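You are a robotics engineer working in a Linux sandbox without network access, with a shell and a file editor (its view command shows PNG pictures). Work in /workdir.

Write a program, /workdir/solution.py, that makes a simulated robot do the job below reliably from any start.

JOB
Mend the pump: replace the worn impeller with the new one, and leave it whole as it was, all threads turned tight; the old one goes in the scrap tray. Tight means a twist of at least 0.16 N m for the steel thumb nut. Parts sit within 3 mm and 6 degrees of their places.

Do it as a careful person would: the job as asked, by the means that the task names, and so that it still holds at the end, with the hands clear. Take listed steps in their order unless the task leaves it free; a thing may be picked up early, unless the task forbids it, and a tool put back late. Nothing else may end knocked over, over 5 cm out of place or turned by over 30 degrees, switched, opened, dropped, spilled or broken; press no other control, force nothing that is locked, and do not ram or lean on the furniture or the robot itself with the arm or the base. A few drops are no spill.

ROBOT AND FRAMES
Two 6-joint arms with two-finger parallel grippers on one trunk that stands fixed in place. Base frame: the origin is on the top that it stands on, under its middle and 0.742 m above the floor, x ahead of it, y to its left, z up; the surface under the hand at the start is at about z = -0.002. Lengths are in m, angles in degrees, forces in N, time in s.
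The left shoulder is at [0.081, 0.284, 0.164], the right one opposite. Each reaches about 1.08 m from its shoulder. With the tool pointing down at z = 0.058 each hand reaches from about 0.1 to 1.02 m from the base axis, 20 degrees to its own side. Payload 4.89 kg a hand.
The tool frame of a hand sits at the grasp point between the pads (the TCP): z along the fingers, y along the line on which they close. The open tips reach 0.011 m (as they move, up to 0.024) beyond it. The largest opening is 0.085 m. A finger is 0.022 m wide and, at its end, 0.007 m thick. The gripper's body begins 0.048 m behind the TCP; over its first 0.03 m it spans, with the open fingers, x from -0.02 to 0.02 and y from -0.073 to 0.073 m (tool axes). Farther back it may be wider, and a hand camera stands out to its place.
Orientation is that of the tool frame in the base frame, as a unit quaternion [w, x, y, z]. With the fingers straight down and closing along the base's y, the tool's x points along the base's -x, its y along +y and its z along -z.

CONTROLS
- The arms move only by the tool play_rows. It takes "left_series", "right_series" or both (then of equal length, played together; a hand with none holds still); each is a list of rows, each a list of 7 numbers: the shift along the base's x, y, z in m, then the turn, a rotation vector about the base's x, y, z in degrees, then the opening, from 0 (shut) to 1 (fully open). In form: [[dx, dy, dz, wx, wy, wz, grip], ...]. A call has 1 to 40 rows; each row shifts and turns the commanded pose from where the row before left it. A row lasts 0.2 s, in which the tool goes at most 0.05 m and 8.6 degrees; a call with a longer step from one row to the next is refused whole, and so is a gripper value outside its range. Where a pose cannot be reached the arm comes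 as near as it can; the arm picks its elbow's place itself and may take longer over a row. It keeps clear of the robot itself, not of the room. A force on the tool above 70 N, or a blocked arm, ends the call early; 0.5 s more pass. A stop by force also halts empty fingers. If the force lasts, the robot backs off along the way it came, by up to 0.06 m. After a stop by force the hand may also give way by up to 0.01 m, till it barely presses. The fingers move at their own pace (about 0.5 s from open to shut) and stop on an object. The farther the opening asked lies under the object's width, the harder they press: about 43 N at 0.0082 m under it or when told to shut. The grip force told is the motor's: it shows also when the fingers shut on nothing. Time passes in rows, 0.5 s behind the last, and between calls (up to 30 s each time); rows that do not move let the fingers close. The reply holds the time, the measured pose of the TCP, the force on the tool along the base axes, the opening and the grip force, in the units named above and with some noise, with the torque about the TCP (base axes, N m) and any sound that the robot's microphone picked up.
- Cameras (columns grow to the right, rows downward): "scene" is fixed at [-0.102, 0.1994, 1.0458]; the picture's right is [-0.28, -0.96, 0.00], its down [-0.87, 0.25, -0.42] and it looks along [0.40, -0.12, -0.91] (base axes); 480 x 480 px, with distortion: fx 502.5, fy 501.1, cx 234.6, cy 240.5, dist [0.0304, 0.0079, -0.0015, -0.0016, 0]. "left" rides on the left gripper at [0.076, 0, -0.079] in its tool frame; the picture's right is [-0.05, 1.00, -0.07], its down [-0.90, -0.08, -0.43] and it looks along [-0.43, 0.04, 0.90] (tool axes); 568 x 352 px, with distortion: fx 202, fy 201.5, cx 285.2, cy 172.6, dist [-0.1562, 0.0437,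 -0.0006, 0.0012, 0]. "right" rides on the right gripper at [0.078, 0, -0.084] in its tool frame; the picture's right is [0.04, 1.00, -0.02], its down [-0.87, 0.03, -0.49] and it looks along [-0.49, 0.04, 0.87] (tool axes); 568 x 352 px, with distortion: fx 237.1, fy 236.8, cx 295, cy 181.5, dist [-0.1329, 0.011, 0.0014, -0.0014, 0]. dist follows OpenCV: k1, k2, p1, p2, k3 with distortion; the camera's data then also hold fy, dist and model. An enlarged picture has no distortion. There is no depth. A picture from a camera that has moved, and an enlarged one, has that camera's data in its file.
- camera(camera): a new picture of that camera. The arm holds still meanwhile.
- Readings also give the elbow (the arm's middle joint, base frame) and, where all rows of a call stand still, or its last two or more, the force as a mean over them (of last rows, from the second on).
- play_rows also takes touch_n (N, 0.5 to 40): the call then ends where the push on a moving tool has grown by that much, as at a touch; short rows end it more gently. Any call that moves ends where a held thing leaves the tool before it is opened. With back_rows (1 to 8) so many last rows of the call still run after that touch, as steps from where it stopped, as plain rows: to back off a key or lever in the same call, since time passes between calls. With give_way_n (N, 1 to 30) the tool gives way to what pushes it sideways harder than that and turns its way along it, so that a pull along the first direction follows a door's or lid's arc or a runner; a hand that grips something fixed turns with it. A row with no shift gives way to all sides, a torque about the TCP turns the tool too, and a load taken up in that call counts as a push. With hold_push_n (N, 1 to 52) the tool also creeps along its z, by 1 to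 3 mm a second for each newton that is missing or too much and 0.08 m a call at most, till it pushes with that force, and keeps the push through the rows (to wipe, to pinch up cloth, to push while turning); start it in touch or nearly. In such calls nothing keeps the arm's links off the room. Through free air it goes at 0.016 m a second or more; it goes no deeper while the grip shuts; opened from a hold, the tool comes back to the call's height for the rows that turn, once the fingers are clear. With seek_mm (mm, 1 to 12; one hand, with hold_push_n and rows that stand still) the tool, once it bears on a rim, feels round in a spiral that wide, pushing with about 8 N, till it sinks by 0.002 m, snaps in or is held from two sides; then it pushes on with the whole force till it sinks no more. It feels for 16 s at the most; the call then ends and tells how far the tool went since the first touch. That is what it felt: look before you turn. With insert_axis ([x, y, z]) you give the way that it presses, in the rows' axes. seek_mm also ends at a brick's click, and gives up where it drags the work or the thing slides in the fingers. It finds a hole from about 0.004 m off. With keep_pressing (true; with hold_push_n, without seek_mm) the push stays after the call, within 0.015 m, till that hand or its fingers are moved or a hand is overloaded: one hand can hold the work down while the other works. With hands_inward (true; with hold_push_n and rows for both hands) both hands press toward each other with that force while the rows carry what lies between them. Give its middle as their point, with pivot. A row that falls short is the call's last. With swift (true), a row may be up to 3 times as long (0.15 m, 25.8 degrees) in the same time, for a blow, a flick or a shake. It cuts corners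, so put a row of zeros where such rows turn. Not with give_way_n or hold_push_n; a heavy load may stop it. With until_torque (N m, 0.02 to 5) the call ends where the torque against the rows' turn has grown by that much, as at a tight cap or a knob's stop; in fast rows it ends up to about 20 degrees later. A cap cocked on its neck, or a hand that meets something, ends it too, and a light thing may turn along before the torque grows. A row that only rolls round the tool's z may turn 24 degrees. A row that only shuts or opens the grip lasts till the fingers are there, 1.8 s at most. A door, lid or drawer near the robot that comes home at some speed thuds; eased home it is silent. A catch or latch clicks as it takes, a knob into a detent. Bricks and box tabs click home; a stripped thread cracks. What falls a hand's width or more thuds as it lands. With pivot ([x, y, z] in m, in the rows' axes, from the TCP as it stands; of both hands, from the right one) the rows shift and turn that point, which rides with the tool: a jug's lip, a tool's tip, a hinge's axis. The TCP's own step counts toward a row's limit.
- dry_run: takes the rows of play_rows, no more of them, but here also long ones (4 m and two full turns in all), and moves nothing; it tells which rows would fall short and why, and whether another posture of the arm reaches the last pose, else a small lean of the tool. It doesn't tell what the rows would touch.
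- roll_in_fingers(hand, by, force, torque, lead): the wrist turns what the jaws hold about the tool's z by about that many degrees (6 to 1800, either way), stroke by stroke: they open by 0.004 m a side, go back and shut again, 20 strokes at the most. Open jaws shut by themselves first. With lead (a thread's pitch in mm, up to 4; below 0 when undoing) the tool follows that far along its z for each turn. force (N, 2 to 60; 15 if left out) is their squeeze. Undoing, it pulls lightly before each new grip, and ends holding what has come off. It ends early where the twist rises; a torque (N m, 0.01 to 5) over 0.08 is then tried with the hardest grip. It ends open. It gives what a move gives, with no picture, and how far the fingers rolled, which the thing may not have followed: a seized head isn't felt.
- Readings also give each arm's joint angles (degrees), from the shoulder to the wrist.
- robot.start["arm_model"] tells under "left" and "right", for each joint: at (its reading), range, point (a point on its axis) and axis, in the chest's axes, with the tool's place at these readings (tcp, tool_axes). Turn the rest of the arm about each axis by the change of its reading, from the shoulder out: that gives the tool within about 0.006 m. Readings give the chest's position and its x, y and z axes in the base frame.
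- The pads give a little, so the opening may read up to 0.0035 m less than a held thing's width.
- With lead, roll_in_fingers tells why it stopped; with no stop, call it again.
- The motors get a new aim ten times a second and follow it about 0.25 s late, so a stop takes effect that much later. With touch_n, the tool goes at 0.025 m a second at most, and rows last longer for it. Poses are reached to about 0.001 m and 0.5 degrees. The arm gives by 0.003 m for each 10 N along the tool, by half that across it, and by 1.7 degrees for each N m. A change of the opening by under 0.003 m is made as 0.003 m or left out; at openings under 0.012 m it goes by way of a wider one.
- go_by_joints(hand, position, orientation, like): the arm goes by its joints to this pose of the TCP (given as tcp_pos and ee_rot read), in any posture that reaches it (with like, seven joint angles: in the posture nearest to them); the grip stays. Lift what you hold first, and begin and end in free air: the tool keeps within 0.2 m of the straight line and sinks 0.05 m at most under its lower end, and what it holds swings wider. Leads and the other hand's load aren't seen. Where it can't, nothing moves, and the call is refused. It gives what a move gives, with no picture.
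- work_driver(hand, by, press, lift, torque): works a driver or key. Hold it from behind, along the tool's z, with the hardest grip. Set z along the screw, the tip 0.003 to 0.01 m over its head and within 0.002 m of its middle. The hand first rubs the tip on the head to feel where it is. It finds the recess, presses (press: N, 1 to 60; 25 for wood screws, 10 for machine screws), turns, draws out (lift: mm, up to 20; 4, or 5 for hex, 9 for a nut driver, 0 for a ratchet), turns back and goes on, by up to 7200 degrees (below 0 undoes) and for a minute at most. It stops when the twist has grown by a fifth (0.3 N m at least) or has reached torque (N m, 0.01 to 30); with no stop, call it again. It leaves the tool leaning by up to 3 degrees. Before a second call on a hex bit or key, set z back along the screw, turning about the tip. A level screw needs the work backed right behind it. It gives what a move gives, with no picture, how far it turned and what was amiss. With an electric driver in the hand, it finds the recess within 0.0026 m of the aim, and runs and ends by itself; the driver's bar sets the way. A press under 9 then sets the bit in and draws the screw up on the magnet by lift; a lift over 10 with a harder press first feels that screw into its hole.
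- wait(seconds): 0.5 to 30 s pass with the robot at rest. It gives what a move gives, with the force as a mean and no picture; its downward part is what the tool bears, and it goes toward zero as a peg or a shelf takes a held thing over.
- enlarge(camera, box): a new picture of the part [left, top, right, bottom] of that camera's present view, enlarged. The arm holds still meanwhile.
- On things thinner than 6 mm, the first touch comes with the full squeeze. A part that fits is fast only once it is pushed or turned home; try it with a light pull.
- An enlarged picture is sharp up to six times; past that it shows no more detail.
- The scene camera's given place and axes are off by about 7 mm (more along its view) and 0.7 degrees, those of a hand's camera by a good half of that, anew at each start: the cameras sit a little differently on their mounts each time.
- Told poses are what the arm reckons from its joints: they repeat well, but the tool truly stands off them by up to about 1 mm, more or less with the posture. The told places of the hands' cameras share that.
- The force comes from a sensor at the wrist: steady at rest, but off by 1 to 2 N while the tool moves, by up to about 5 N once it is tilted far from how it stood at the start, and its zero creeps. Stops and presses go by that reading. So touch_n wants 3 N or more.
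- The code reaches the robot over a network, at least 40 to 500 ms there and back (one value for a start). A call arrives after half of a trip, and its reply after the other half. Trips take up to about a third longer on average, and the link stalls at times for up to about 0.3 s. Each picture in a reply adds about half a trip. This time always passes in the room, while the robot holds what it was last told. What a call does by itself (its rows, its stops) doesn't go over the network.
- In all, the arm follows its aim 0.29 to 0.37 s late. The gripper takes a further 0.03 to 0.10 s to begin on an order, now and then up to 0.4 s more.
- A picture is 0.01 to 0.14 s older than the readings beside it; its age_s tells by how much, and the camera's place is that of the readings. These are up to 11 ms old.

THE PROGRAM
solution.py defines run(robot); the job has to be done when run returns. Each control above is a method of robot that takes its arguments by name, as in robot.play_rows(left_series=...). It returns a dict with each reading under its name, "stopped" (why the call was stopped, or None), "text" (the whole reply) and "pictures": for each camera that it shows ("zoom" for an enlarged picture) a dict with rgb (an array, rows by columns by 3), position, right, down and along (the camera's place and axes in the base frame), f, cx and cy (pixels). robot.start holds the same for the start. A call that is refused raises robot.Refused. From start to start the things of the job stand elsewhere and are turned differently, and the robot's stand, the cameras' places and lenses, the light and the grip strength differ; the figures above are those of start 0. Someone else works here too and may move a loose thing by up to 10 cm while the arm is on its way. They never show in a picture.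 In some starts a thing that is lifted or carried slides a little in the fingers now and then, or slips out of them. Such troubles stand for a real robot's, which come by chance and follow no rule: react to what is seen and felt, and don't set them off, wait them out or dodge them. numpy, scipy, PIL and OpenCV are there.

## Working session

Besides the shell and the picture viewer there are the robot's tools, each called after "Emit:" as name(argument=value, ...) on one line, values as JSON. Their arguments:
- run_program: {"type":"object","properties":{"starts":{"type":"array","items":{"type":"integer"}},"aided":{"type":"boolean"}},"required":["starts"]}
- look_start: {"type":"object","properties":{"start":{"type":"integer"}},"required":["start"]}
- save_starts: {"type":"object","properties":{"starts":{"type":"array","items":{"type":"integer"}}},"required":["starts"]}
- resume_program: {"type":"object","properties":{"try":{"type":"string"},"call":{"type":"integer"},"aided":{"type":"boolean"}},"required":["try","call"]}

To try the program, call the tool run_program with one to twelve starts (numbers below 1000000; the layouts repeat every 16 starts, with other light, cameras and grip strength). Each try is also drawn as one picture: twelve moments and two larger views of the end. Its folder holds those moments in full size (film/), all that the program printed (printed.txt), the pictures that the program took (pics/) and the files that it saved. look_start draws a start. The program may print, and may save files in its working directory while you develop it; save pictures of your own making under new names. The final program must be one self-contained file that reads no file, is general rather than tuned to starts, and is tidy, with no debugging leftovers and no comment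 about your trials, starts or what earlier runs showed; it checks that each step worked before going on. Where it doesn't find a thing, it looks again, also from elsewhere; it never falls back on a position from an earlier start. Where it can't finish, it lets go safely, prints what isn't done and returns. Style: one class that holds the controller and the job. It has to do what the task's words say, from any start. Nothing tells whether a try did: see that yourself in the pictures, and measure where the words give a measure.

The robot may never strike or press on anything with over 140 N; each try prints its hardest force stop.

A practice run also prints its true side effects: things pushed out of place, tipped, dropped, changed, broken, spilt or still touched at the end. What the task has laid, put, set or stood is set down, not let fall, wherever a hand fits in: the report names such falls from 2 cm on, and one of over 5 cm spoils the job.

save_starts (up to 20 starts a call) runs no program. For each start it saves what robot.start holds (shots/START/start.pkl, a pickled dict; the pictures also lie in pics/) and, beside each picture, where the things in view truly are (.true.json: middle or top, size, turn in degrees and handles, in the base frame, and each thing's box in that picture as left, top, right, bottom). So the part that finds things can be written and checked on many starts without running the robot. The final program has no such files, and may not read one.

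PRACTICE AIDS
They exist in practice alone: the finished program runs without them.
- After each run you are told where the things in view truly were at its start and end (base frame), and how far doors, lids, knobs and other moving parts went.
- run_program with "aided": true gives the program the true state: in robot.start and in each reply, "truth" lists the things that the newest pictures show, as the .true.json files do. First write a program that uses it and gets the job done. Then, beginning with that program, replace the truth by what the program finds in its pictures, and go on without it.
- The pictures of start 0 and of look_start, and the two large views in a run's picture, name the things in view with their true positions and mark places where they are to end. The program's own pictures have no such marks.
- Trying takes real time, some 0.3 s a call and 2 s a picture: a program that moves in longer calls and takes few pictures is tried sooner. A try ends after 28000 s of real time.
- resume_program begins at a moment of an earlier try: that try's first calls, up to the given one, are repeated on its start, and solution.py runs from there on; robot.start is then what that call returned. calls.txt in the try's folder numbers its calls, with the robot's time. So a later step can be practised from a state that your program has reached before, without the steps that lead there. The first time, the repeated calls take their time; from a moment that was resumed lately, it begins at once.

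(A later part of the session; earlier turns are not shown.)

```bash
cd /workdir && sed -n 420,900p solution.py
```

```text
    return score.max(), ear_opposite_outlet(picture, top, scale, angles[score.argmax()])


def ear_opposite_outlet(picture, top, scale, ear):
    colours = log_colours(picture)
    deck = top + scale * (0.025 * bearing(np.arange(0, 360, 10.0)) - UP * EAR_DEPTH)
    plastic = np.median(sample(colours, picture, deck[None])[0], 0)
    ears = ear + np.array([0, 120, 240])
    pipes = top - scale * (bearing(ears)[:, None] * np.linspace(0.046, 0.058, 12)[:, None] + UP * 0.043)
    unlike = np.median(sample(colours, picture, pipes), 1) - plastic
    return wrap(ears[(np.abs(unlike[:, 1]) + 4 * np.abs(unlike[:, 0] - unlike[:, 1])).argmin()])


def find_nuts(picture, guess):
    """Score and rough places of three nuts that stand evenly round a middle near the guess."""
    step = max(0.0005, 0.8 * pixel_size(picture, guess))
    _, field = edge_field(picture, guess, 0.1, step)
    middles = level_grid(np.zeros(3), 0.021, 0.0015).reshape(-1, 1, 1, 3)
    spokes = STUD_CIRCLE * bearing(np.arange(0, 360, 1.5).reshape(3, -1))
    best = (-1.0, None)
    for size in np.arange(0.82, 1.25, 0.025):
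        nuts = rings_score(field, [ring[0] * size / step for ring in SHAPES["nut"]["rings"]])
        places = middles + spokes * size
        score = read_field(ndimage.maximum_filter(nuts, 3), places / step).mean(1)
        middle, turn = np.unravel_index(score.argmax(), score.shape)
        if score.max() > best[0]:
            best = (score.max(), guess + places[middle, :, turn])
    return best


def vane_edges(part, spin, sight):
    """Points and tangents of those edges of an impeller's vanes that no other vane hides from a line of sight."""
    (hub, _, root), (tip, _, _) = part.body
    corners = np.array([(hub, VANE_DEPTH), (tip, VANE_DEPTH), (tip, root), (hub, root)])
    rim = np.linspace(corners[:-1], corners[1:], 8)[1:-1].reshape(-1, 2)
    ways = np.tile(0.6 * np.sign(np.diff(corners, axis=0)), (6, 1))
    angles = spin + np.arange(0, 360, 60.0)
    points = np.vstack([rim @ [bearing(angle), -UP] + side * VANE_THICKNESS / 2 * bearing(angle + 90)
                        for angle in angles for side in (-1, 1)])
    tangents = np.vstack([ways @ [bearing(angle), -UP] for angle in np.repeat(angles, 2)])
    normals = bearing(angles[:3] + 90)
    behind = points @ normals.T / (normals @ sight + 1e-9)
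    crossings = points[:, None] - behind[..., None] * sight
    hidden = ((behind > 0) & (apart(crossings, [0, 0]) < tip) & (-crossings[..., 2] > VANE_DEPTH)).any(1)
    return points[~hidden], tangents[~hidden]


def outline(part, own_axes):
    """The edges that show of a part seen along z: their offsets from its middle, and weights for an edge field."""
    across = unit(np.cross(own_axes[2], UP) + 1e-9)
    frame = np.array([across, np.cross(own_axes[2], across), own_axes[2]])
    circles = np.vstack([part.circles, part.body[:, :2], part.body[:, ::2]])
    spokes = bearing(np.arange(0, 360, 9.0))
    sides = spokes[::5 if part.kind == "nut" else 20]
    flanks = np.array([(x * radius, y * radius, -start - share * (end - start), (end - start) / part.height)
                       for radius, start, end in part.body for x, y, _ in sides for share in np.arange(1, 8) / 8])
    points = np.vstack([*(circles[:, :1, None] * spokes - circles[:, 1:, None] * UP), flanks[:, :3]])
    tangents = np.vstack([np.tile(np.cross(UP, spokes), (len(circles), 1)), flanks[:, 3:] * UP])
    if part.kind == "impeller":
        vanes = vane_edges(part, angle_of(frame @ own_axes[0]), frame[:, 2])
        points, tangents = np.vstack([points, vanes[0]]), np.vstack([tangents, vanes[1]])
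    x, y, z = points.T[..., None] - frame[:, 2, None, None] * np.geomspace(0.0005, 2 * part.radius, 24)
    hidden = np.any([(x * x + y * y < (radius - 0.0002) ** 2) & (-z > start) & (-z < end)
                     for radius, start, end in part.body], (0, 2))
    tangents = tangents[~hidden] @ frame @ [1, 1j, 0]
    weights = -tangents.conj() ** 2 / (np.abs(tangents) + 1e-9)
    offsets = (points[~hidden] + UP * part.height / 2) @ frame
    return offsets, weights / np.sqrt(np.abs(weights).sum() * 20 * len(circles))


def colour_share(picture, part, middle):
    """How much of a part's middle has a colour that it may have: not the tray's red, and orange for the cap."""
    patch = level_grid(middle, 0.55 * part.span, part.span / 12)
    red, green, blue = np.log(sample(picture["rgb"], picture, patch) + 6).T
    return np.mean((red + blue < 2 * green + 0.35) & (red > blue + 0.7 if part.kind == "cap" else red < blue + 1.4))


def find_lying(pictures, part, places):
    """Score, middle and axis of a part that lies anyhow, with its middle near one of the places."""
    centre = places.mean(0)
    half = np.linalg.norm(places - centre, axis=1).max() + 1.6 * part.span
    coarse, fine = min(part.span / 14, 0.001), min(part.span / 25, 0.0005)
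    margin = int(1.1 * np.hypot(part.span, part.height / 2) / coarse) + 2

    def sharp_edges(picture, step):
        grid, field = edge_field(picture, 0 * UP, half, step)
        return (field - 0.8 * ndimage.gaussian_filter(field, 3.5)) * in_view(picture, grid)

    def flattened(points, distance):
        return points[:, :2] / (1 + points[:, 2:] / distance)

    def rough_scores(view, attitude):
        offsets, weights = outline(part, frame_along(attitude[:3], attitude[3]) @ view.frame.T)
        kernel = np.zeros((2 * margin + 1,) * 2, complex)
        np.add.at(kernel, tuple(np.round(flattened(offsets, view.distance).T / coarse).astype(int) + margin), weights)
        chart = correlate(view.coarse.real, kernel.real) - correlate(view.coarse.imag, kernel.imag)
        return read_field(cv2.dilate(chart, disc(1)), view.places)

    def score(view, x):
        middle = view.frame @ x[:3] * part.span
        offsets, weights = outline(part, frame_along(x[3:6], x[6]) @ view.frame.T)
        return (read_field(view.fine, flattened(middle + offsets, view.distance) / fine) @ weights).real

    def refined(x, effort):
        fit = optimize.minimize(lambda x: -np.mean([score(view, x) for view in views]), x, method="Nelder-Mead",
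                                options=dict(initial_simplex=x + 0.1 * np.eye(8, 7), maxfev=effort))
        middle = centre + fit.x[:3] * part.span
        allowed = np.linalg.norm(places - middle, axis=1).min() < 0.004
        colour = np.median([colour_share(picture, part, middle) for picture in pictures])
        return SimpleNamespace(x=fit.x, score=-fit.fun * allowed * colour, middle=middle, axis=unit(fit.x[3:6]))

    views = []
    for picture in pictures:
        frame = frame_along(centre - picture["position"])
        facing, local = in_frame(picture, centre, frame.T), (places - centre) @ frame.T
        distance = -facing["position"][2]
        views.append(SimpleNamespace(frame=frame, distance=distance, fine=sharp_edges(facing, fine),
                                     coarse=ndimage.gaussian_filter(sharp_edges(facing, coarse), 0.7),
                                     places=flattened(local, distance) / coarse))
    series = np.arange(900 if part.kind == "impeller" else 300)
    rise = np.linspace(-1, 1, len(series))[:, None]
    axes, spins = bearing(137.508 * series) * np.sqrt(1 - rise ** 2) + UP * rise, 0.791 * series
    scores = (sum(rough_scores(view, attitude) for view in views) for attitude in np.column_stack([axes, spins]))
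    merits, spots = map(np.array, zip(*((row.max(), (places[row.argmax()] - centre) / part.span) for row in scores)))
    fits = [refined(np.r_[spots[way], axes[way], spins[way]], 80) for way in (0, -1)]
    for _ in range(8):
        way = merits.argmax()
        merits[np.abs(axes @ axes[way]) > 0.9] = -1
        fits += [refined(np.r_[spots[way], sign * axes[way], sign * spins[way]], 80) for sign in (1, -1)]
    fits.sort(key=lambda fit: fit.score)
    return max((refined(fit.x, 230) for fit in fits[-3:]), key=lambda fit: fit.score)


def fit_mount(sightings, places):
    """The camera's mounting error and the places that best explain (index, picture, point) sightings."""
    index = np.array([sighting[0] for sighting in sightings])
    eyes = np.array([picture["position"] for _, picture, _ in sightings])
    axes = np.array([camera_axes(picture) for _, picture, _ in sightings])
    local = np.array([sighting[2] for sighting in sightings])

    def misfit(x):
        ways = np.einsum("nij,nj->ni", axes, Rotation.from_rotvec(x[3:6]).apply(local))
        offsets = x[6:].reshape(-1, 3)[index] - eyes - axes @ x[:3]
        misses = (ways * offsets[:, 2:] / ways[:, 2:] - offsets)[:, :2]
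        return np.r_[misses.ravel() / 1e-4, x[:3] / 0.005, x[3:6] / 0.01, (x[6:] - places.ravel()) / 0.03]

    result = optimize.least_squares(misfit, np.r_[np.zeros(6), places.ravel()], loss="soft_l1", x_scale=1e-3)
    return result.x[:6], result.x[6:].reshape(-1, 3), np.median(np.abs(result.fun[:2 * len(index)])) * 1e-4


class PumpRepair:
    """The controller and the job.

    A LookupError means that a thing is not where it was thought to be, so that the step can be
    tried anew; a RuntimeError ends the job.
    """

    def __init__(self, robot):
        self.robot = robot
        self.troubles = (LookupError, RuntimeError, ValueError, robot.Refused)
        self.readings = dict(robot.start)
        self.hand = "left"
        self.aim = {hand: self.pose(hand) for hand in SIDE}
        self.jaws = {hand: WIDEST for hand in SIDE}
        self.base = {hand: np.array(robot.start["arm_model"][hand]["point"][0]) for hand in SIDE}
        self.lens = {hand: in_frame(robot.start["pictures"][hand], self.aim[hand][:3], axes_of(self.aim[hand]))
                     for hand in SIDE}
        self.mount_error = {hand: np.zeros(6) for hand in SIDE}
        self.bench_end = {hand: abs(self.base[hand][1]) + 0.07 for hand in SIDE}
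        self.missed = {hand: [] for hand in SIDE}
        self.idle_force = np.zeros(3)
        self.views = []
        self.terrain = np.full(CELLS.shape[:2], 0.3, np.float32)
        self.bare = self.once_bare = np.zeros(CELLS.shape[:2], bool)
        self.bench, self.scale = 0.0, 1.0
        self.axis, self.studs, self.pump_yaw, self.tray = None, None, 0.0, None
        self.measured = {}
        self.parts = []
        self.fumbled = []
        self.held = self.in_way = None
        self.snapped = False

    # ------------------------------------------------------------ moving

    def call(self, control, **arguments):
        reply = getattr(self.robot, control)(**arguments)
        self.readings.update(reply)
        self.snapped |= "snap" in str(reply.get("heard"))
        return reply

    def pose(self, hand=None):
        hand = hand or self.hand
        axes = Rotation.from_quat(np.roll(self.readings[hand + "_ee_rot"], -1)).as_matrix()
        lean = Rotation.align_vectors([axes[:, 2]], [-UP])[0]
        joints = self.readings[hand + "_joint angles"]
        wound = 180 + SIDE[hand] * (joints[6] - joints[0])
        yaw = wound + wrap(angle_of(lean.inv().apply(axes[:, 0])) - wound)
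        return np.r_[self.readings[hand + "_tcp_pos"], yaw, lean.as_rotvec(degrees=True)[:2]]

    def opening(self):
        return self.readings[self.hand + "_opening"]

    def force(self):
        return np.array(self.readings[self.hand + "_force"]) - self.idle_force

    def outward(self, turn):
        """The yaw that has the camera turned by so much from the trunk toward the hand's own side."""
        return 180.0 - SIDE[self.hand] * turn

    def rows(self, path):
        grip = float(np.clip(self.jaws[self.hand] / WIDEST, 0, 1))
        return [[*(b - a)[:3].tolist(),
                 *Rotation.from_matrix(axes_of(b) @ axes_of(a).T).as_rotvec(degrees=True).tolist(), grip]
                for a, b in zip(path, path[1:])]

    def path(self, poses, step, turn):
        path = [self.aim[self.hand]]
        for pose in poses:
            change = pose - path[-1]
            count = max(1, np.linalg.norm(change[:3]) / step, (abs(change[3]) + np.linalg.norm(change[4:])) / turn)
            path += list(np.linspace(path[-1], pose, int(np.ceil(count)) + 1)[1:])
        return path

    def play(self, *poses, step=0.045, still=0, **options):
        """Plays a path through the poses; gives the reason if it was stopped."""
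        path = self.path(poses, step, 8.3)
        rows = self.rows(path + path[-1:] * still)
        for first in range(0, len(rows), 40):
            stopped = self.call("play_rows", **{self.hand + "_series": rows[first:first + 40]}, **options)["stopped"]
            if stopped:
                break
        self.aim[self.hand] = self.pose() if stopped else path[-1]
        if "hold_push_n" in options:
            self.aim[self.hand] = shifted(self.pose(), -self.force() * GIVE_PER_N)
        self.check_hold(stopped)
        return stopped

    def check_hold(self, stopped):
        part = self.held
        if part and ("left the tool" in (stopped or "") or self.opening() < part.pinch - 0.004):
            self.held, part.place = None, "lost"
            part.top = self.pose()[:3]
            raise LookupError(f"the {part.name} slipped out of the fingers")

    def move(self, *poses, step=0.045, still=0, slack=1):
        """Goes through free air, and makes sure that it arrives."""
        for _ in range(4):
            stopped = self.play(*poses, step=step, still=still)
            if stopped and "left the tool" not in stopped:
                break
            error = (self.pose() - poses[-1]) / slack
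            if np.linalg.norm(error[:3]) < 0.0018 and np.linalg.norm(error[3:]) < 1.2:
                return
            self.aim[self.hand], poses = self.pose(), poses[-1:]
        self.missed[self.hand].append(poses[-1])
        raise LookupError(f"the arm does not get where it has to ({stopped or 'out of reach'})")

    def settle(self, pose, within=0.0007, step=0.01):
        """Goes to a pose and works the joints' slack out of its level position and its turn."""
        self.move(pose, step=step)
        for slack in np.linspace(1, 1.8, 12):
            error = pose - self.pose()
            if np.linalg.norm(error[:2]) < slack * within and np.abs(error[3:]).max() < slack * 0.4:
                break
            self.play(self.aim[self.hand] + error * [0.6, 0.6, 0, 0.6, 0.5, 0.5])
        self.play(still=3)
        self.idle_force = np.array(self.readings[self.hand + "_force"])

    def grip(self, opening):
        self.jaws[self.hand] = opening
        self.play(still=2)

    def lower(self, z, touch, step=0.001, way=at_height):
        """Sinks toward a height till the push has grown by touch; tells whether it did."""
        if not self.play(way(self.aim[self.hand], z), step=step, touch_n=touch) and self.pose()[2] < z + 0.0025:
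            return False
        self.aim[self.hand] = self.pose()
        return True

    def feed(self, z, push):
        """Pushes down step by step, giving way sideways, till a height or a force is reached."""
        for _ in range(30):
            force = self.force()
            if force[2] > push or self.pose()[2] < z:
                break
            sideways = 0.0001 * (force[:2] - np.clip(force[:2], -1.5, 1.5))
            self.play(shifted(self.aim[self.hand], [*sideways, -min(0.0002 * push, 0.003)]), still=2)
        self.relax()

    def relax(self):
        """Gives way to what pushes the tool."""
        for _ in range(4):
            self.play(still=3)
            if np.linalg.norm(self.force()) < 3:
                break
            self.play(shifted(self.aim[self.hand], self.force() * GIVE_PER_N), step=0.003)
        self.aim[self.hand] = self.pose()

    def overreach(self, pose):
        """How far the elbow and the hand go beyond what is sure to be clear of the walls round the bench."""
        side = SIDE[self.hand]
        joints = arm_joints(pose, self.base[self.hand], side)
        ahead = max(joints[:, 0].max() + 0.06, pose[0] + (hand_points(WIDEST) @ axes_of(pose)[0]).max())
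        return np.array([side * joints[-1, 1] - self.bench_end[self.hand] - ELBOW_OVERHANG, ahead - FARTHEST_AHEAD])

    def can_follow(self, poses):
        """Whether the arm can follow the poses and keep off the walls."""
        path = self.path(poses, 0.15, 45)
        path = path[:-1:len(path) // 38 + 1] + path[-1:]
        beyond = np.array([self.overreach(pose) for pose in path])
        if (beyond > np.maximum(beyond[0], 0) + 0.003).any():
            return False
        try:
            return "fall short" not in self.robot.dry_run(**{self.hand + "_series": self.rows(path)})["text"]
        except self.robot.Refused:
            return False

    def back_out(self):
        """Draws a hand that is down among the things on the bench back along its own axis."""
        self.aim[self.hand] = self.pose()
        if self.pose()[2] < self.bench + HOVER - 0.015:
            self.play(slid_to(self.pose(), self.bench + HOVER), step=0.01)
            self.aim[self.hand] = self.pose()

    def stand_back(self):
        """Takes the hand up and over to its own side."""
        self.back_out()
        self.travel(pose_at([0.36, SIDE[self.hand] * 0.26, 0.6], 180), slack=10)

    def change_hand(self):
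        """Goes on with the other hand, and with the pump's place as that hand has measured it."""
        self.stand_back()
        self.hand = OTHER[self.hand]
        if self.studs is not None:
            studs = self.measured[self.hand]
            self.bench += (studs - self.studs)[:, 2].mean()
            self.studs, self.axis = studs, studs.mean(0)

    def hand_over(self, reason):
        """Breaks the step off, so that the other hand can try it."""
        if self.held:
            self.put_aside(shared=True)
        if OTHER[self.hand] in self.measured:
            self.change_hand()
        raise LookupError(reason)

    # ------------------------------------------------------------ what is in the way

    def height(self, nominal):
        return self.bench + nominal * self.scale

    def obstacles(self, margin, skip=None):
        """Two maps of heights, widened by a margin: of everything, and of what counts under the pump's flange."""
        heights = np.dstack([np.maximum(self.terrain, np.float32(self.bench))] * 2)

        def add(mask, z, overhangs=False):
            for layer in range(1 if overhangs else 2):
                heights[mask, layer] = np.maximum(heights[mask, layer], z)

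        def box(centre, yaw, *half):
            return outside_box(CELLS, centre, yaw, self.scale * np.array(half)) < 0

        add(apart(CELLS, [0, 0]) < TRUNK_FOOT, 0.06)
        add((np.abs(CELLS[..., 1]) < 0.026) & (CELLS[..., 0] < 0.072), 0.113)
        if self.axis is not None:
            add(box(self.axis, self.pump_yaw, 0.045, 0.05), self.height(0.01))
            add(box(self.axis, self.pump_yaw, 0.012, 0.072), self.height(0.012))
            add(apart(CELLS, self.axis) < 0.045 * self.scale, self.height(FLANGE_TOP))
            add(apart(CELLS, self.axis) < FLANGE_RADIUS * self.scale, self.height(FLANGE_TOP), True)
            for post in (at_height(self.axis, self.height(SHAFT_TOP)), *self.studs):
                add(apart(CELLS, post) < 0.005 * self.scale, post[2], True)
        if self.tray:
            outside = outside_box(CELLS, *self.tray)
            add(outside < 0, self.bench + TRAY_FLOOR)
            add((outside < 0) & (outside > -0.005), self.bench + TRAY_RIM)
        for part in self.parts:
            if part is not skip and part.place in ("pump", "bench"):
                add(apart(CELLS, part.top) < part.width / 2 + CELL / 2, part.top[2], part.place == "pump")
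                if part.kind == "housing":
                    deck = apart(CELLS, part.top) < 0.034 * self.scale
                    for yaw, half in zip(part.yaw + np.array([0, 120, 240, 180]), (0.032, 0.032, 0.032, 0.034)):
                        deck |= box(part.top + half * self.scale * bearing(yaw), yaw, half, 0.013)
                    add(deck, part.top[2] - EAR_DEPTH * self.scale, part.place == "pump")
        return cv2.dilate(heights, disc(margin / CELL))

    def headroom(self, heights, points):
        """How high the lowest of some points is over what stands beneath it."""
        floors, z = read_map(heights, points), points[..., 2]
        return (z - np.where(z < self.height(FLANGE_BOTTOM), floors[..., -1], floors[..., 0])).min()

    def clearance(self, heights, pose, opening):
        arm = arm_points(arm_joints(pose, self.base[self.hand], SIDE[self.hand]))
        return self.headroom(heights, np.vstack([pose[:3] + hand_points(round(opening, 3)) @ axes_of(pose).T, arm]))

    def free_view(self, heights, pose, point):
        ray = np.linspace(point + UP * 0.004, pose[:3] + axes_of(pose) @ self.lens[self.hand]["position"], 60)
        return self.headroom(heights, ray) > 0

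    def routes(self, goal):
        """Series of poses that lead over everything to the goal: for an empty hand a high one first, then a low one."""
        start, heights = self.aim[self.hand], self.obstacles(0.015)[..., :1]
        path = self.path([at_height(goal, start[2])], 0.02 if self.held else 0.04, 8)
        needs = [pose[2] + 0.012 - self.clearance(heights, pose, max(self.opening(), self.jaws[self.hand]))
                 for pose in path]
        if self.held:
            load = self.held.radius * bearing(np.arange(0, 360, 20.0)) * np.linspace(0, 1, 5)[:, None, None]
            floors = [max(read_map(heights, pose[:3] + load).max() + 0.018, self.bench + 0.04) for pose in path]
            needs = np.maximum(needs, np.array(floors) + self.held.height + self.held.offset[2])
        needs = np.r_[start[2], np.maximum(ndimage.maximum_filter1d(needs, 3), self.bench + 0.055), goal[2]]
        levels = np.minimum(np.maximum.accumulate(needs), np.maximum.accumulate(needs[::-1])[::-1])
        low = [at_height(pose, z) for pose, z in zip(path, levels[1:])]
        high = low if self.held else [self.raised(pose, min(needs.max(), 0.32)) for pose in low]
        return [low + [goal]] if np.allclose(high, low) else [high + [goal], low + [goal]]

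    def raised(self, pose, z):
        """A pose raised toward a height, as far as the elbow keeps off the wall."""
        higher = (at_height(pose, level) for level in np.arange(z, pose[2], -0.02))
        return next((high for high in higher if self.overreach(high)[0] < 0), pose)

    def reaches(self, goal, *further):
        """Whether the arm can travel to the goal, and on through further poses."""
        if any(apart(aim, pose) < 0.01 and np.abs(aim - pose)[3:].max() < 5
               for aim in (goal, *further) for pose in self.missed[self.hand]):
            return False
        return any(self.can_follow([*route, *further]) for route in reversed(self.routes(goal)))

    def travel(self, goal, **options):
        *higher, lowest = self.routes(goal)
        self.move(*next(filter(self.can_follow, higher), lowest), step=0.03 if self.held else 0.045, **options)

    def view_from(self, pose):
        """Brings the hand to rest at about a pose, if it gets there."""
        reached = self.reaches(pose)
        if reached:
            self.travel(pose, still=3, slack=10)
        return reached

    def approach(self, pose, part):
        """How and from where the hand comes to a pose: along its own axis, or straight down if it holds the part."""
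        way = at_height if self.held else slid_to
        rise = part.depth + 0.01 + (part.radius if part.place == "lost" else 0)
        return way, way(pose, max(pose[2] + rise, self.bench + HOVER))

    def fits(self, heights, pose, part):
        """Whether the hand, opened for a part, has room at a pose and on its way down there."""
        opening, above = part.width + 2 * FINGER_GAP, self.approach(pose, part)[1]
        return (all(self.clearance(heights, between, opening) > 0.001 for between in np.linspace(pose, above, 10))
                and self.clearance(heights[..., :1], above, opening) > 0.001)

    def workable(self, poses, part, margins):
        """The poses at which the hand fits and which it reaches, those with the widest margin first."""
        tried = set()
        for margin in margins:
            heights = self.obstacles(margin, part)
            fitting = (index for index, pose in enumerate(poses)
                       if index not in tried and self.fits(heights, pose, part))
            for index in islice(fitting, 60):
                tried.add(index)
                if self.reaches(self.approach(poses[index], part)[1], poses[index]):
                    yield poses[index]

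    def comes_out(self, pose, part):
        """Whether a part gripped at a pose is clear of the pump's flange once the hand has backed away."""
        lifted = part.top + (self.approach(pose, part)[1] - pose)[:3]
        return (part.top[2] > self.height(FLANGE_BOTTOM)
                or apart(lifted, self.axis) > FLANGE_RADIUS * self.scale + part.span)

    def first_in_reach(self, poses, part):
        pose = next(filter(self.reaches, poses), None)
        if pose is None:
            self.hand_over(f"the {part.name}'s place is out of reach")
        return pose

    # ------------------------------------------------------------ looking

    def snap(self, centre, half):
        """An enlarged picture of a level square, as the robot reckons that its camera stands."""
        pose, lens = self.pose(), self.lens[self.hand]
        rim = centre + bearing(np.arange(0, 360, 22.5)) * np.r_[np.broadcast_to(half, 2), 0]
        pixels = project(remounted(lens, self.mount_error[self.hand]), (rim - pose[:3]) @ axes_of(pose))
        size = np.array(lens["rgb"].shape[1::-1])
```

```bash
cd /workdir && sed -n 900,1300p solution.py
```

```text
        size = np.array(lens["rgb"].shape[1::-1])
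        low = np.clip(pixels.min(0), 0, size - 56)
        high = np.clip(pixels.max(0), 56, size)
        grow = np.maximum(56 - (high - low), 0) / 2
        box = np.r_[np.maximum(low - grow, 0), np.minimum(high + grow, size)]
        return self.robot.enlarge(camera=self.hand, box=[int(edge) for edge in box])["pictures"]["zoom"]

    def look(self, centre, half):
        return remounted(self.snap(centre, half), self.mount_error[self.hand])

    def eye_pose(self, eye, yaw, nod):
        pose = pose_at(eye, yaw, nod)
        return shifted(pose, -axes_of(pose) @ self.lens[self.hand]["position"])

    def survey(self, nudge=0.0):
        """Looks over the whole bench, and maps where it is bare."""
        pictures = []
        for (x, y), (target_x, target_y) in SURVEY:
            nod = 13 + np.degrees(np.arctan2(target_y - y, 0.48))
            pose = self.eye_pose([x + nudge, SIDE[self.hand] * y, 0.48], self.outward(90), nod)
            if self.view_from(pose):
                pictures.append(self.snap(np.array([target_x, SIDE[self.hand] * target_y, 0]), (0.32, 0.15)))
        if len(pictures) < 4:
            raise LookupError("the bench cannot be looked over")
        self.views = [(self.hand, *view) for view in zip(pictures, bench_masks(pictures))]
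        self.map_bench()

    def pictures(self):
        return [remounted(picture, self.mount_error[hand]) for hand, picture, _ in self.views]

    def empty_at(self, z):
        """Cells through which, at that height, the bare bench was seen."""
        cells = cells_at(z)
        return np.any([sample(view[2], picture, cells) > 0.5 for view, picture in zip(self.views, self.pictures())], 0)

    def map_bench(self):
        """Finds the tray, and takes what else is large for a board that leans away from the robot."""
        score, *tray = find_tray(self.pictures(), self.bench + TRAY_RIM - 0.005)
        self.tray = tray if score > 0.35 else None
        self.bare = self.empty_at(self.bench)
        if self.axis is not None:
            self.once_bare = self.once_bare | self.bare
        rows = (CELLS[:, 0, 0] > 0.2) & (CELLS[:, 0, 0] < 0.45)
        for hand, side in SIDE.items():
            ends = np.where(self.bare[rows], side * CELLS[rows, :, 1], 0).max(1)
            slope = np.clip(np.polyfit(CELLS[rows, 0, 0], ends, 1)[0], -0.1, 0.1)
            self.bench_end[hand] = max(self.bench_end[hand], np.median(ends - slope * CELLS[rows, 0, 0]))
        unknown = ~self.bare & (CELLS[..., 0] > 0.17)
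        if self.axis is not None:
            unknown &= apart(CELLS, self.axis) > 0.09
        if self.tray:
            unknown &= outside_box(CELLS, *self.tray) > 0.008
        large = cv2.morphologyEx(np.uint8(unknown), cv2.MORPH_OPEN, np.ones((1, 51), np.uint8))
        fringe = (cv2.dilate(large, disc(0.04 / CELL)) > 0) & unknown & ~self.once_bare
        large = ndimage.binary_propagation(large, mask=fringe)
        rise = ndimage.maximum_filter1d(np.cumsum(large, 0), 41, axis=1) * CELL * 1.7
        self.terrain = np.float32(np.where(large, np.minimum(rise, 0.3), -1))

    def vantages(self, point, part):
        """Moves the camera to one place after another from which it has a free view of a point of a part."""
        heights, eyes = self.obstacles(0.006, part), []
        z = max(point[2] + 0.17, self.height(0.26)) + (part.span if part.place == "lost" else 0)
        for offset, nod in ((0.078, 0), (0.0, 15), (0.14, 0)):
            for yaw in self.outward(60) + np.array([90, -90, 0, 45, -45, 135, -135]):
                eye = at_height(point + offset * bearing(yaw), z)
                pose = self.eye_pose(eye, yaw, nod)
                if (abs(yaw - self.outward(110)) <= 125 and all(apart(eye, other) > 0.07 for other in eyes)
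                        and self.free_view(heights, pose, point)
                        and self.clearance(heights, pose, self.opening()) > 0.005 and self.view_from(pose)):
                    eyes.append(eye)
                    yield

    def face_of(self, part, guess, reach):
        """Takes a picture of a part that stands upright; gives its top face, or None."""
        picture = self.look(guess, part.radius + reach)
        face = find_face(picture, guess, part.rings, self.scale, reach)
        face.picture = picture
        good = face.score > (0.4 if face.fit > 0.4 else 0.7) and abs(face.size - 1) < 0.06
        if good and part.kind == "impeller":
            good = find_vanes(picture, face.centre, self.scale)[0] > 0.2
        return face if good else None

    def sight(self, part, reach=0.012):
        """Measures from two sides where an upright part stands; tells whether it is there."""
        faces, misses, guess = [], 0, part.top
        for _ in self.vantages(part.top, part):
            face = self.face_of(part, guess, 0.006 if faces else reach)
            if face:
                faces.append(face)
                guess = face.centre
            misses += not face
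            if len(faces) == 2 or misses == 3:
                break
        if len(faces) < 2:
            return False
        part.rays = [face.ray for face in faces]
        top = meeting_point(part.rays)
        if abs(top[2] - part.top[2]) > 0.006:
            return False
        part.top = top
        finder = {"impeller": find_vanes, "housing": find_ears}.get(part.kind)
        if finder:
            part.yaw = max(finder(face.picture, top, self.scale) for face in faces)[1]
        return True

    def strays(self, part):
        """Spots of things on the bench that are not accounted for, the likeliest for the part first."""
        clear = self.empty_at(self.bench + 0.4 * part.height) | (apart(CELLS, self.axis) < 0.066 * self.scale)
        if self.tray:
            clear |= outside_box(CELLS, *self.tray) < 0.004
        for other in self.parts:
            if other is not part and other.place == "bench":
                clear |= apart(CELLS, other.top) < other.span + 0.005
        distance = apart(level_grid(np.zeros(3), part.radius + 0.02, CELL), [0, 0])
        core, whole, around = (mask / mask.sum() for mask in (
            distance < 0.45 * part.height, distance < (2 * part.span + part.radius) / 3,
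            np.abs(distance - part.radius - 0.01) < 0.005))
        score = np.maximum(correlate(~clear, whole - around), correlate(~clear, 0.7 * core + 0.3 * whole - 3 * around))
        score *= 1 + 2 * correlate(self.once_bare & ~self.bare, (core + whole) / 2)
        for hand, side in SIDE.items():
            score[((CELLS - self.base[hand][:2]) * [1, -side] < 0.1).all(-1)] = 0
            score[side * CELLS[..., 1] > self.bench_end[hand]] = 0
        score[(CELLS[..., 0] > FARTHEST_AHEAD - 0.06) | (apart(CELLS, [0, 0]) < TRUNK_FOOT)] = 0
        for _ in range(7):
            at = np.unravel_index(score.argmax(), score.shape)
            if score[at] < 0.3:
                return
            score[apart(CELLS, CELLS[at]) < part.span + 0.015] = 0
            yield np.r_[CELLS[at], self.bench]

    def hiding_places(self, part, last_seen):
        """Groups of spots at which a missing part may lie, each spot with how far round it and over it to look."""
        if part.place == "lost":
            if apart(last_seen, self.axis) > FLANGE_RADIUS * self.scale:
                yield [(at_height(last_seen, self.bench), 0.025, 0.008)]
            self.survey()
        yield [(spot, 0.016, 0.008) for spot in self.strays(part)]
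        if part.place == "lost":
            flange = at_height(self.axis, self.height(FLANGE_TOP))
            spots = [flange, *(flange + 0.045 * self.scale * bearing(self.pump_yaw + np.arange(30, 360, 60)))]
            yield [(spot, 0.024, 0.046) for spot in sorted(spots, key=lambda spot: apart(spot, last_seen))]
            spots = at_height(self.axis, self.bench) + 0.072 * self.scale * bearing(np.arange(0, 360, 45))
            yield [(spot, 0.026, 0.012) for spot in sorted(spots, key=lambda spot: apart(spot, last_seen))]
            if self.tray:
                corners = self.tray[0] + 0.037 * bearing(self.tray[1] + np.arange(45, 360, 90))
                yield [(at_height(corner, self.bench + TRAY_FLOOR), 0.028, 0.008) for corner in corners]
        self.survey(0.04)
        yield [(spot, 0.016, 0.008) for spot in self.strays(part)]

    def vacant(self, part, places):
        """Which of the places are not those of another part, or of its hub, that could be mistaken for this one."""
        return np.all([apart(places, other.top) > (other.radius if other.radius < 1.6 * part.radius else 0.01)
                       for other in self.parts if other.place in ("pump", "bench", "tray")], 0)

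    def examine(self, part, spot, reach, rise):
        """Looks from three sides for a part that lies anyhow near a spot; gives its score, middle and axis."""
        if spot[2] == self.bench and part.kind in ("housing", "impeller"):
            part.top = spot + UP * part.height
            if self.sight(part, reach) and self.vacant(part, part.top):
                return SimpleNamespace(score=1.0, middle=part.top - UP * part.height / 2, axis=UP)
        low, high = sorted([part.span, part.height / 2])
        step = min(part.span / 7, 0.0024)
        places = np.vstack([level_grid(spot + UP * z, reach, step).reshape(-1, 3)
                            for z in np.arange(0.8 * low, np.hypot(low, high) + rise, step)])
        places = places[self.vacant(part, places)]
        pictures = [self.look(spot + UP * (low + rise / 2), 1.5 * reach + 1.6 * part.span)
                    for _ in islice(self.vantages(spot + UP * 2 * low, part), 3)]
        return find_lying(pictures, part, places) if len(pictures) > 1 and len(places) else None

    def search(self, part):
        """The middle and the axis of a missing part.

        A find counts for more where the bench has been bare, and for less where the fingers have failed.
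        """
        last_seen, best = part.top, (0.0,)
        for spots in self.hiding_places(part, last_seen):
            for spot, reach, rise in spots:
                found = self.examine(part, spot, reach, rise)
                if not found:
                    continue
                open_bench = self.once_bare & (self.obstacles(0, part)[..., 0] < self.bench + 0.001)
                in_the_open = read_map(open_bench, level_grid(found.middle, part.span, CELL)).all()
                merit = found.score / part.likeness * (1.3 if in_the_open else 1)
                if merit > 1:
                    merit *= 0.7 ** sum(apart(found.middle, place) < 0.006 for place in self.fumbled)
                    best = max(best, (merit, found.middle, found.axis), key=lambda find: find[0])
                if best[0] > 1.4:
                    break
            if best[0] > 1.2:
                break
        if best[0]:
            return best[1:]
        part.top, part.place = last_seen, "lost"
        self.hand_over(f"the {part.name} cannot be found")

    def on_seat(self, part):
        """Whether a part stands upright on its seat or is stuck over it; measures how high."""
        home, last_seen = self.home(part), part.top
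        for rise in (0.002, 0.011, 0.02):
            part.top = home + UP * rise
            if self.sight(part) and apart(part.top, home) < 0.004:
                part.place = "pump"
                return True
        part.top = last_seen
        return False

    def find(self, part):
        """Finds a loose part, and stands it on the bench if it has fallen over or onto something."""
        if part.place == "bench":
            if self.sight(part):
                return
            part.place = "lost"
        if part.place == "lost" and apart(part.top, self.home(part)) < 0.06 and self.on_seat(part):
            return
        for _ in range(6):
            middle, axis = self.search(part)
            part.top = middle + axis * part.height / 2
            in_tray = self.tray and outside_box(middle, *self.tray) < -0.008 and middle[2] < self.bench + TRAY_RIM
            if in_tray and part.worn:
                part.place = "tray"
                return
            if axis[2] > 0.88 and part.top[2] < self.bench + part.height + 0.005 and not in_tray and self.sight(part):
                part.place = "bench"
                return
            part.place = "lost"
            self.stand_up(part, middle, axis)
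        raise LookupError(f"the {part.name} does not stay upright")

    # ------------------------------------------------------------ measuring the pump

    def find_pump(self):
        """Rough places of the tops of the pump's three nuts, and a picture of it from above."""
        distance = apart(level_grid(np.zeros(3), 0.11, CELL), [0, 0])
        inner, outer = distance < 0.06, (distance > 0.085) & (distance < 0.105)
        for nudge in (0.0, 0.04):
            self.survey(nudge)
            score = correlate(~self.empty_at(0.065), inner / inner.sum() - outer / outer.sum())
            score[CELLS[..., 0] < 0.09] = -1
            if self.tray:
                score[outside_box(CELLS, *self.tray) < 0.02] = -1
            for _ in range(3):
                peak = CELLS[np.unravel_index(score.argmax(), score.shape)]
                near = apart(CELLS, peak) < 0.06
                guess = np.r_[CELLS[near & (score > score.max() - 0.03)].mean(0), STUD_TOP]
                score[near] = -1
                pose = self.eye_pose(at_height(guess + 0.03 * bearing(self.outward(90)), 0.46), self.outward(90), 15)
                if self.view_from(pose):
                    picture = self.snap(guess, 0.09)
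                    quality, nuts = find_nuts(picture, guess)
                    if quality > 0.35:
                        return nuts, picture
        raise RuntimeError("the pump cannot be found")

    def calibrate(self, nuts):
        """Views the nuts from all round, which tells both their places and how the camera is mounted."""
        sightings, miss = [], np.inf
        self.jaws[self.hand] = 0.06
        # the TCP's shift ahead and toward its own side, its height, the camera's turn and the nod
        for ahead, aside, z, turn, nod in ((0, -0.04, 0.33, 90, 15), (0, 0, 0.31, 200, 0), (0, 0.05, 0.2, 195, 0),
                                           (0.05, 0, 0.2, 120, 0), (0, 0.04, 0.2, 90, -10),
                                           (0.03, -0.02, 0.21, 70, 25), (0.03, 0.04, 0.2, 30, 0)):
            middle = nuts.mean(0)
            pose = pose_at([middle[0] + ahead, middle[1] + SIDE[self.hand] * aside, z], self.outward(turn), nod)
            if not self.view_from(pose):
                continue
            scale = apart(nuts, middle).mean() / STUD_CIRCLE
            reach = 0.016 if len(sightings) < 9 else 0.006
            for index, nut in enumerate(nuts):
                raw = self.snap(nut, 0.012 + reach)
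                picture = remounted(raw, self.mount_error[self.hand])
                face = find_face(picture, nut, SHAPES["nut"]["rings"], scale, reach, 0.08)
                if face.score > 0.4 and face.fit > 0.45:
                    sightings.append((index, raw, (face.centre - picture["position"]) @ camera_axes(picture)))
            if sightings:
                self.mount_error[self.hand], nuts, miss = fit_mount(sightings, nuts)
        if len(sightings) >= 12 and miss < 0.0003:
            self.measured[self.hand] = nuts

    def measure_pump(self):
        """Measures the pump with both hands, as each reckons places a little differently; gives its housing."""
        nuts, overhead = self.find_pump()
        finder = self.hand
        for _ in SIDE:
            self.change_hand()
            self.calibrate(nuts)
        if not self.measured:
            raise LookupError("the pump cannot be measured well enough")
        if self.hand not in self.measured:
            self.change_hand()
        self.studs = self.measured[self.hand]
        self.axis = self.studs.mean(0)
        self.scale = apart(self.studs, self.axis).mean() / STUD_CIRCLE
        self.bench = self.studs[:, 2].min() - STUD_TOP * self.scale
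        self.map_bench()
        housing = self.add_part("housing", "housing")
        if self.sight(housing):
            self.bench = housing.top[2] - housing.seat
        ears = np.array([angle_of(stud - self.axis) for stud in self.studs])
        self.pump_yaw = housing.yaw = ear_opposite_outlet(remounted(overhead, self.mount_error[finder]), housing.top,
                                                          self.scale, ears[0] + wrap(ears - ears[0], 120).mean())
        return housing

    def add_part(self, name, kind, place="pump", stud=None, worn=False):
        shape = {key: value if key in ("flats", "rings", "likeness") else np.array(value) * self.scale
                 for key, value in SHAPES[kind].items()}
        part = SimpleNamespace(name=name, kind=kind, place=place, stud=stud, worn=worn, yaw=self.pump_yaw,
                               span=shape["body"][:, 0].max(), **shape)
        part.top = self.home(part)
        self.parts.append(part)
        return part

    def home(self, part):
        """Where the middle of a part's top is when it is fitted."""
        return at_height(self.axis if part.stud is None else self.studs[part.stud], self.bench + part.seat)

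    # ------------------------------------------------------------ taking and setting down

    def yaws(self, first, period, near=None):
        """The yaws of a series that the wrist can take, the nearest to a given or else a handy one first."""
        near = self.outward(70) if near is None else near
        yaws = near + wrap(first - near, period) + period * np.arange(-14, 15)
        return sorted(yaws[np.abs(yaws - self.outward(85)) <= 140], key=lambda yaw: abs(yaw - near))

    def grip_pose(self, part, top, yaw, nod=0.0):
        pose = pose_at(top + UP * (0.011 * abs(np.sin(np.radians(nod))) - part.depth), yaw, nod)
        return shifted(pose, -tip_reach(part.width) * axes_of(pose)[:, 2])

    def descend(self, pose, part, short):
        """Comes down to just short of a pose, feeling for anything in the way."""
        way, above = self.approach(pose, part)
        self.travel(above)
        if self.lower(pose[2] + short, 5, 0.004, way):
            self.missed[self.hand].append(pose)
            self.move(above)
            self.survey()
            raise LookupError(f"something is in the way of the {part.name}")

    def reach_round(self, part, pose):
        """Brings the open fingers down on both sides of a part; gives the pose that they came from."""
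        self.jaws[self.hand] = part.width + 2 * FINGER_GAP
        self.descend(pose, part, 0.001)
        self.settle(pose)
        return self.approach(pose, part)[1]

    def close_on(self, part, least):
        self.grip(0)
        if not least - 0.002 < self.opening() < part.width + 0.003:
            self.grip(part.width + 2 * FINGER_GAP)
            raise LookupError(f"the fingers did not close on the {part.name}")

    def now_holding(self, part):
        """Notes how a part that has just been gripped sits in the fingers."""
        pose, face = self.pose(), self.face_of(part, part.top, 0.005) if part.kind != "cap" else None
        self.held, part.place, part.pinch = part, "hand", self.opening()
        part.size = face.size if face else None
        part.offset = axes_of(pose).T @ ((face.centre if face else part.top) - pose[:3]) * [1, bool(face), 1]
        part.twist = part.yaw - pose[3]
        part.nod = 5 * round(pose[4:] @ bearing(pose[3] - 90)[:2] / 5)

    def holding_pose(self, top, yaw, lean=0):
        """The pose that brings the held part, upright but for a lean, with its top to a place."""
        pose = pose_at(top, yaw, self.held.nod + lean)
        return shifted(pose, -axes_of(pose) @ self.held.offset)

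    def held_top(self):
        pose = self.pose()
        return pose[:3] + axes_of(pose) @ self.held.offset

    def still_square(self, part):
        """Allows for the held part's sliding down in the fingers; tells whether it did nothing worse."""
        if not part.size:
            return True
        self.play(still=1)
        pose, top = self.pose(), self.held_top()
        face = self.face_of(part, top, 0.008)
        if not face:
            return False
        if face.fit < 0.75 and apart(face.centre, top) < 0.0015:
            return True
        eye = face.ray[0]
        farther = apart(top, eye) / apart(face.centre, eye)
        slid = eye + farther * (face.centre - eye)
        part.offset = axes_of(pose).T @ (slid - pose[:3])
        return apart(slid, top) < 0.0007 and abs(face.size * farther - part.size) < 0.012

    def let_go(self, place, way=at_height):
        part = self.held
        part.top, part.yaw, part.place = self.held_top(), self.pose()[3] + part.twist, place
        self.held = None
        self.grip(part.width + 2 * FINGER_GAP)
        self.move(way(self.pose(), self.pose()[2] + part.depth + 0.03), step=0.012)

    def grips(self, part, near):
        """Poses at which this hand can take a standing part: upright, square and in view first, then any that fits."""
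        heights, top = self.obstacles(0.006, part), at_height(part.top, max(part.top[2], self.bench + part.height))

        def holds(pose):
            x, _, z = (top - UP * 0.4 * part.depth - pose[:3]) @ axes_of(pose)
            return abs(x) < 0.0075 and z < tip_reach(part.width) - 0.0015 and self.comes_out(pose, part)

        square = sorted((self.grip_pose(part, top, yaw) for yaw in self.yaws(part.yaw + 90, part.flats, near)),
```

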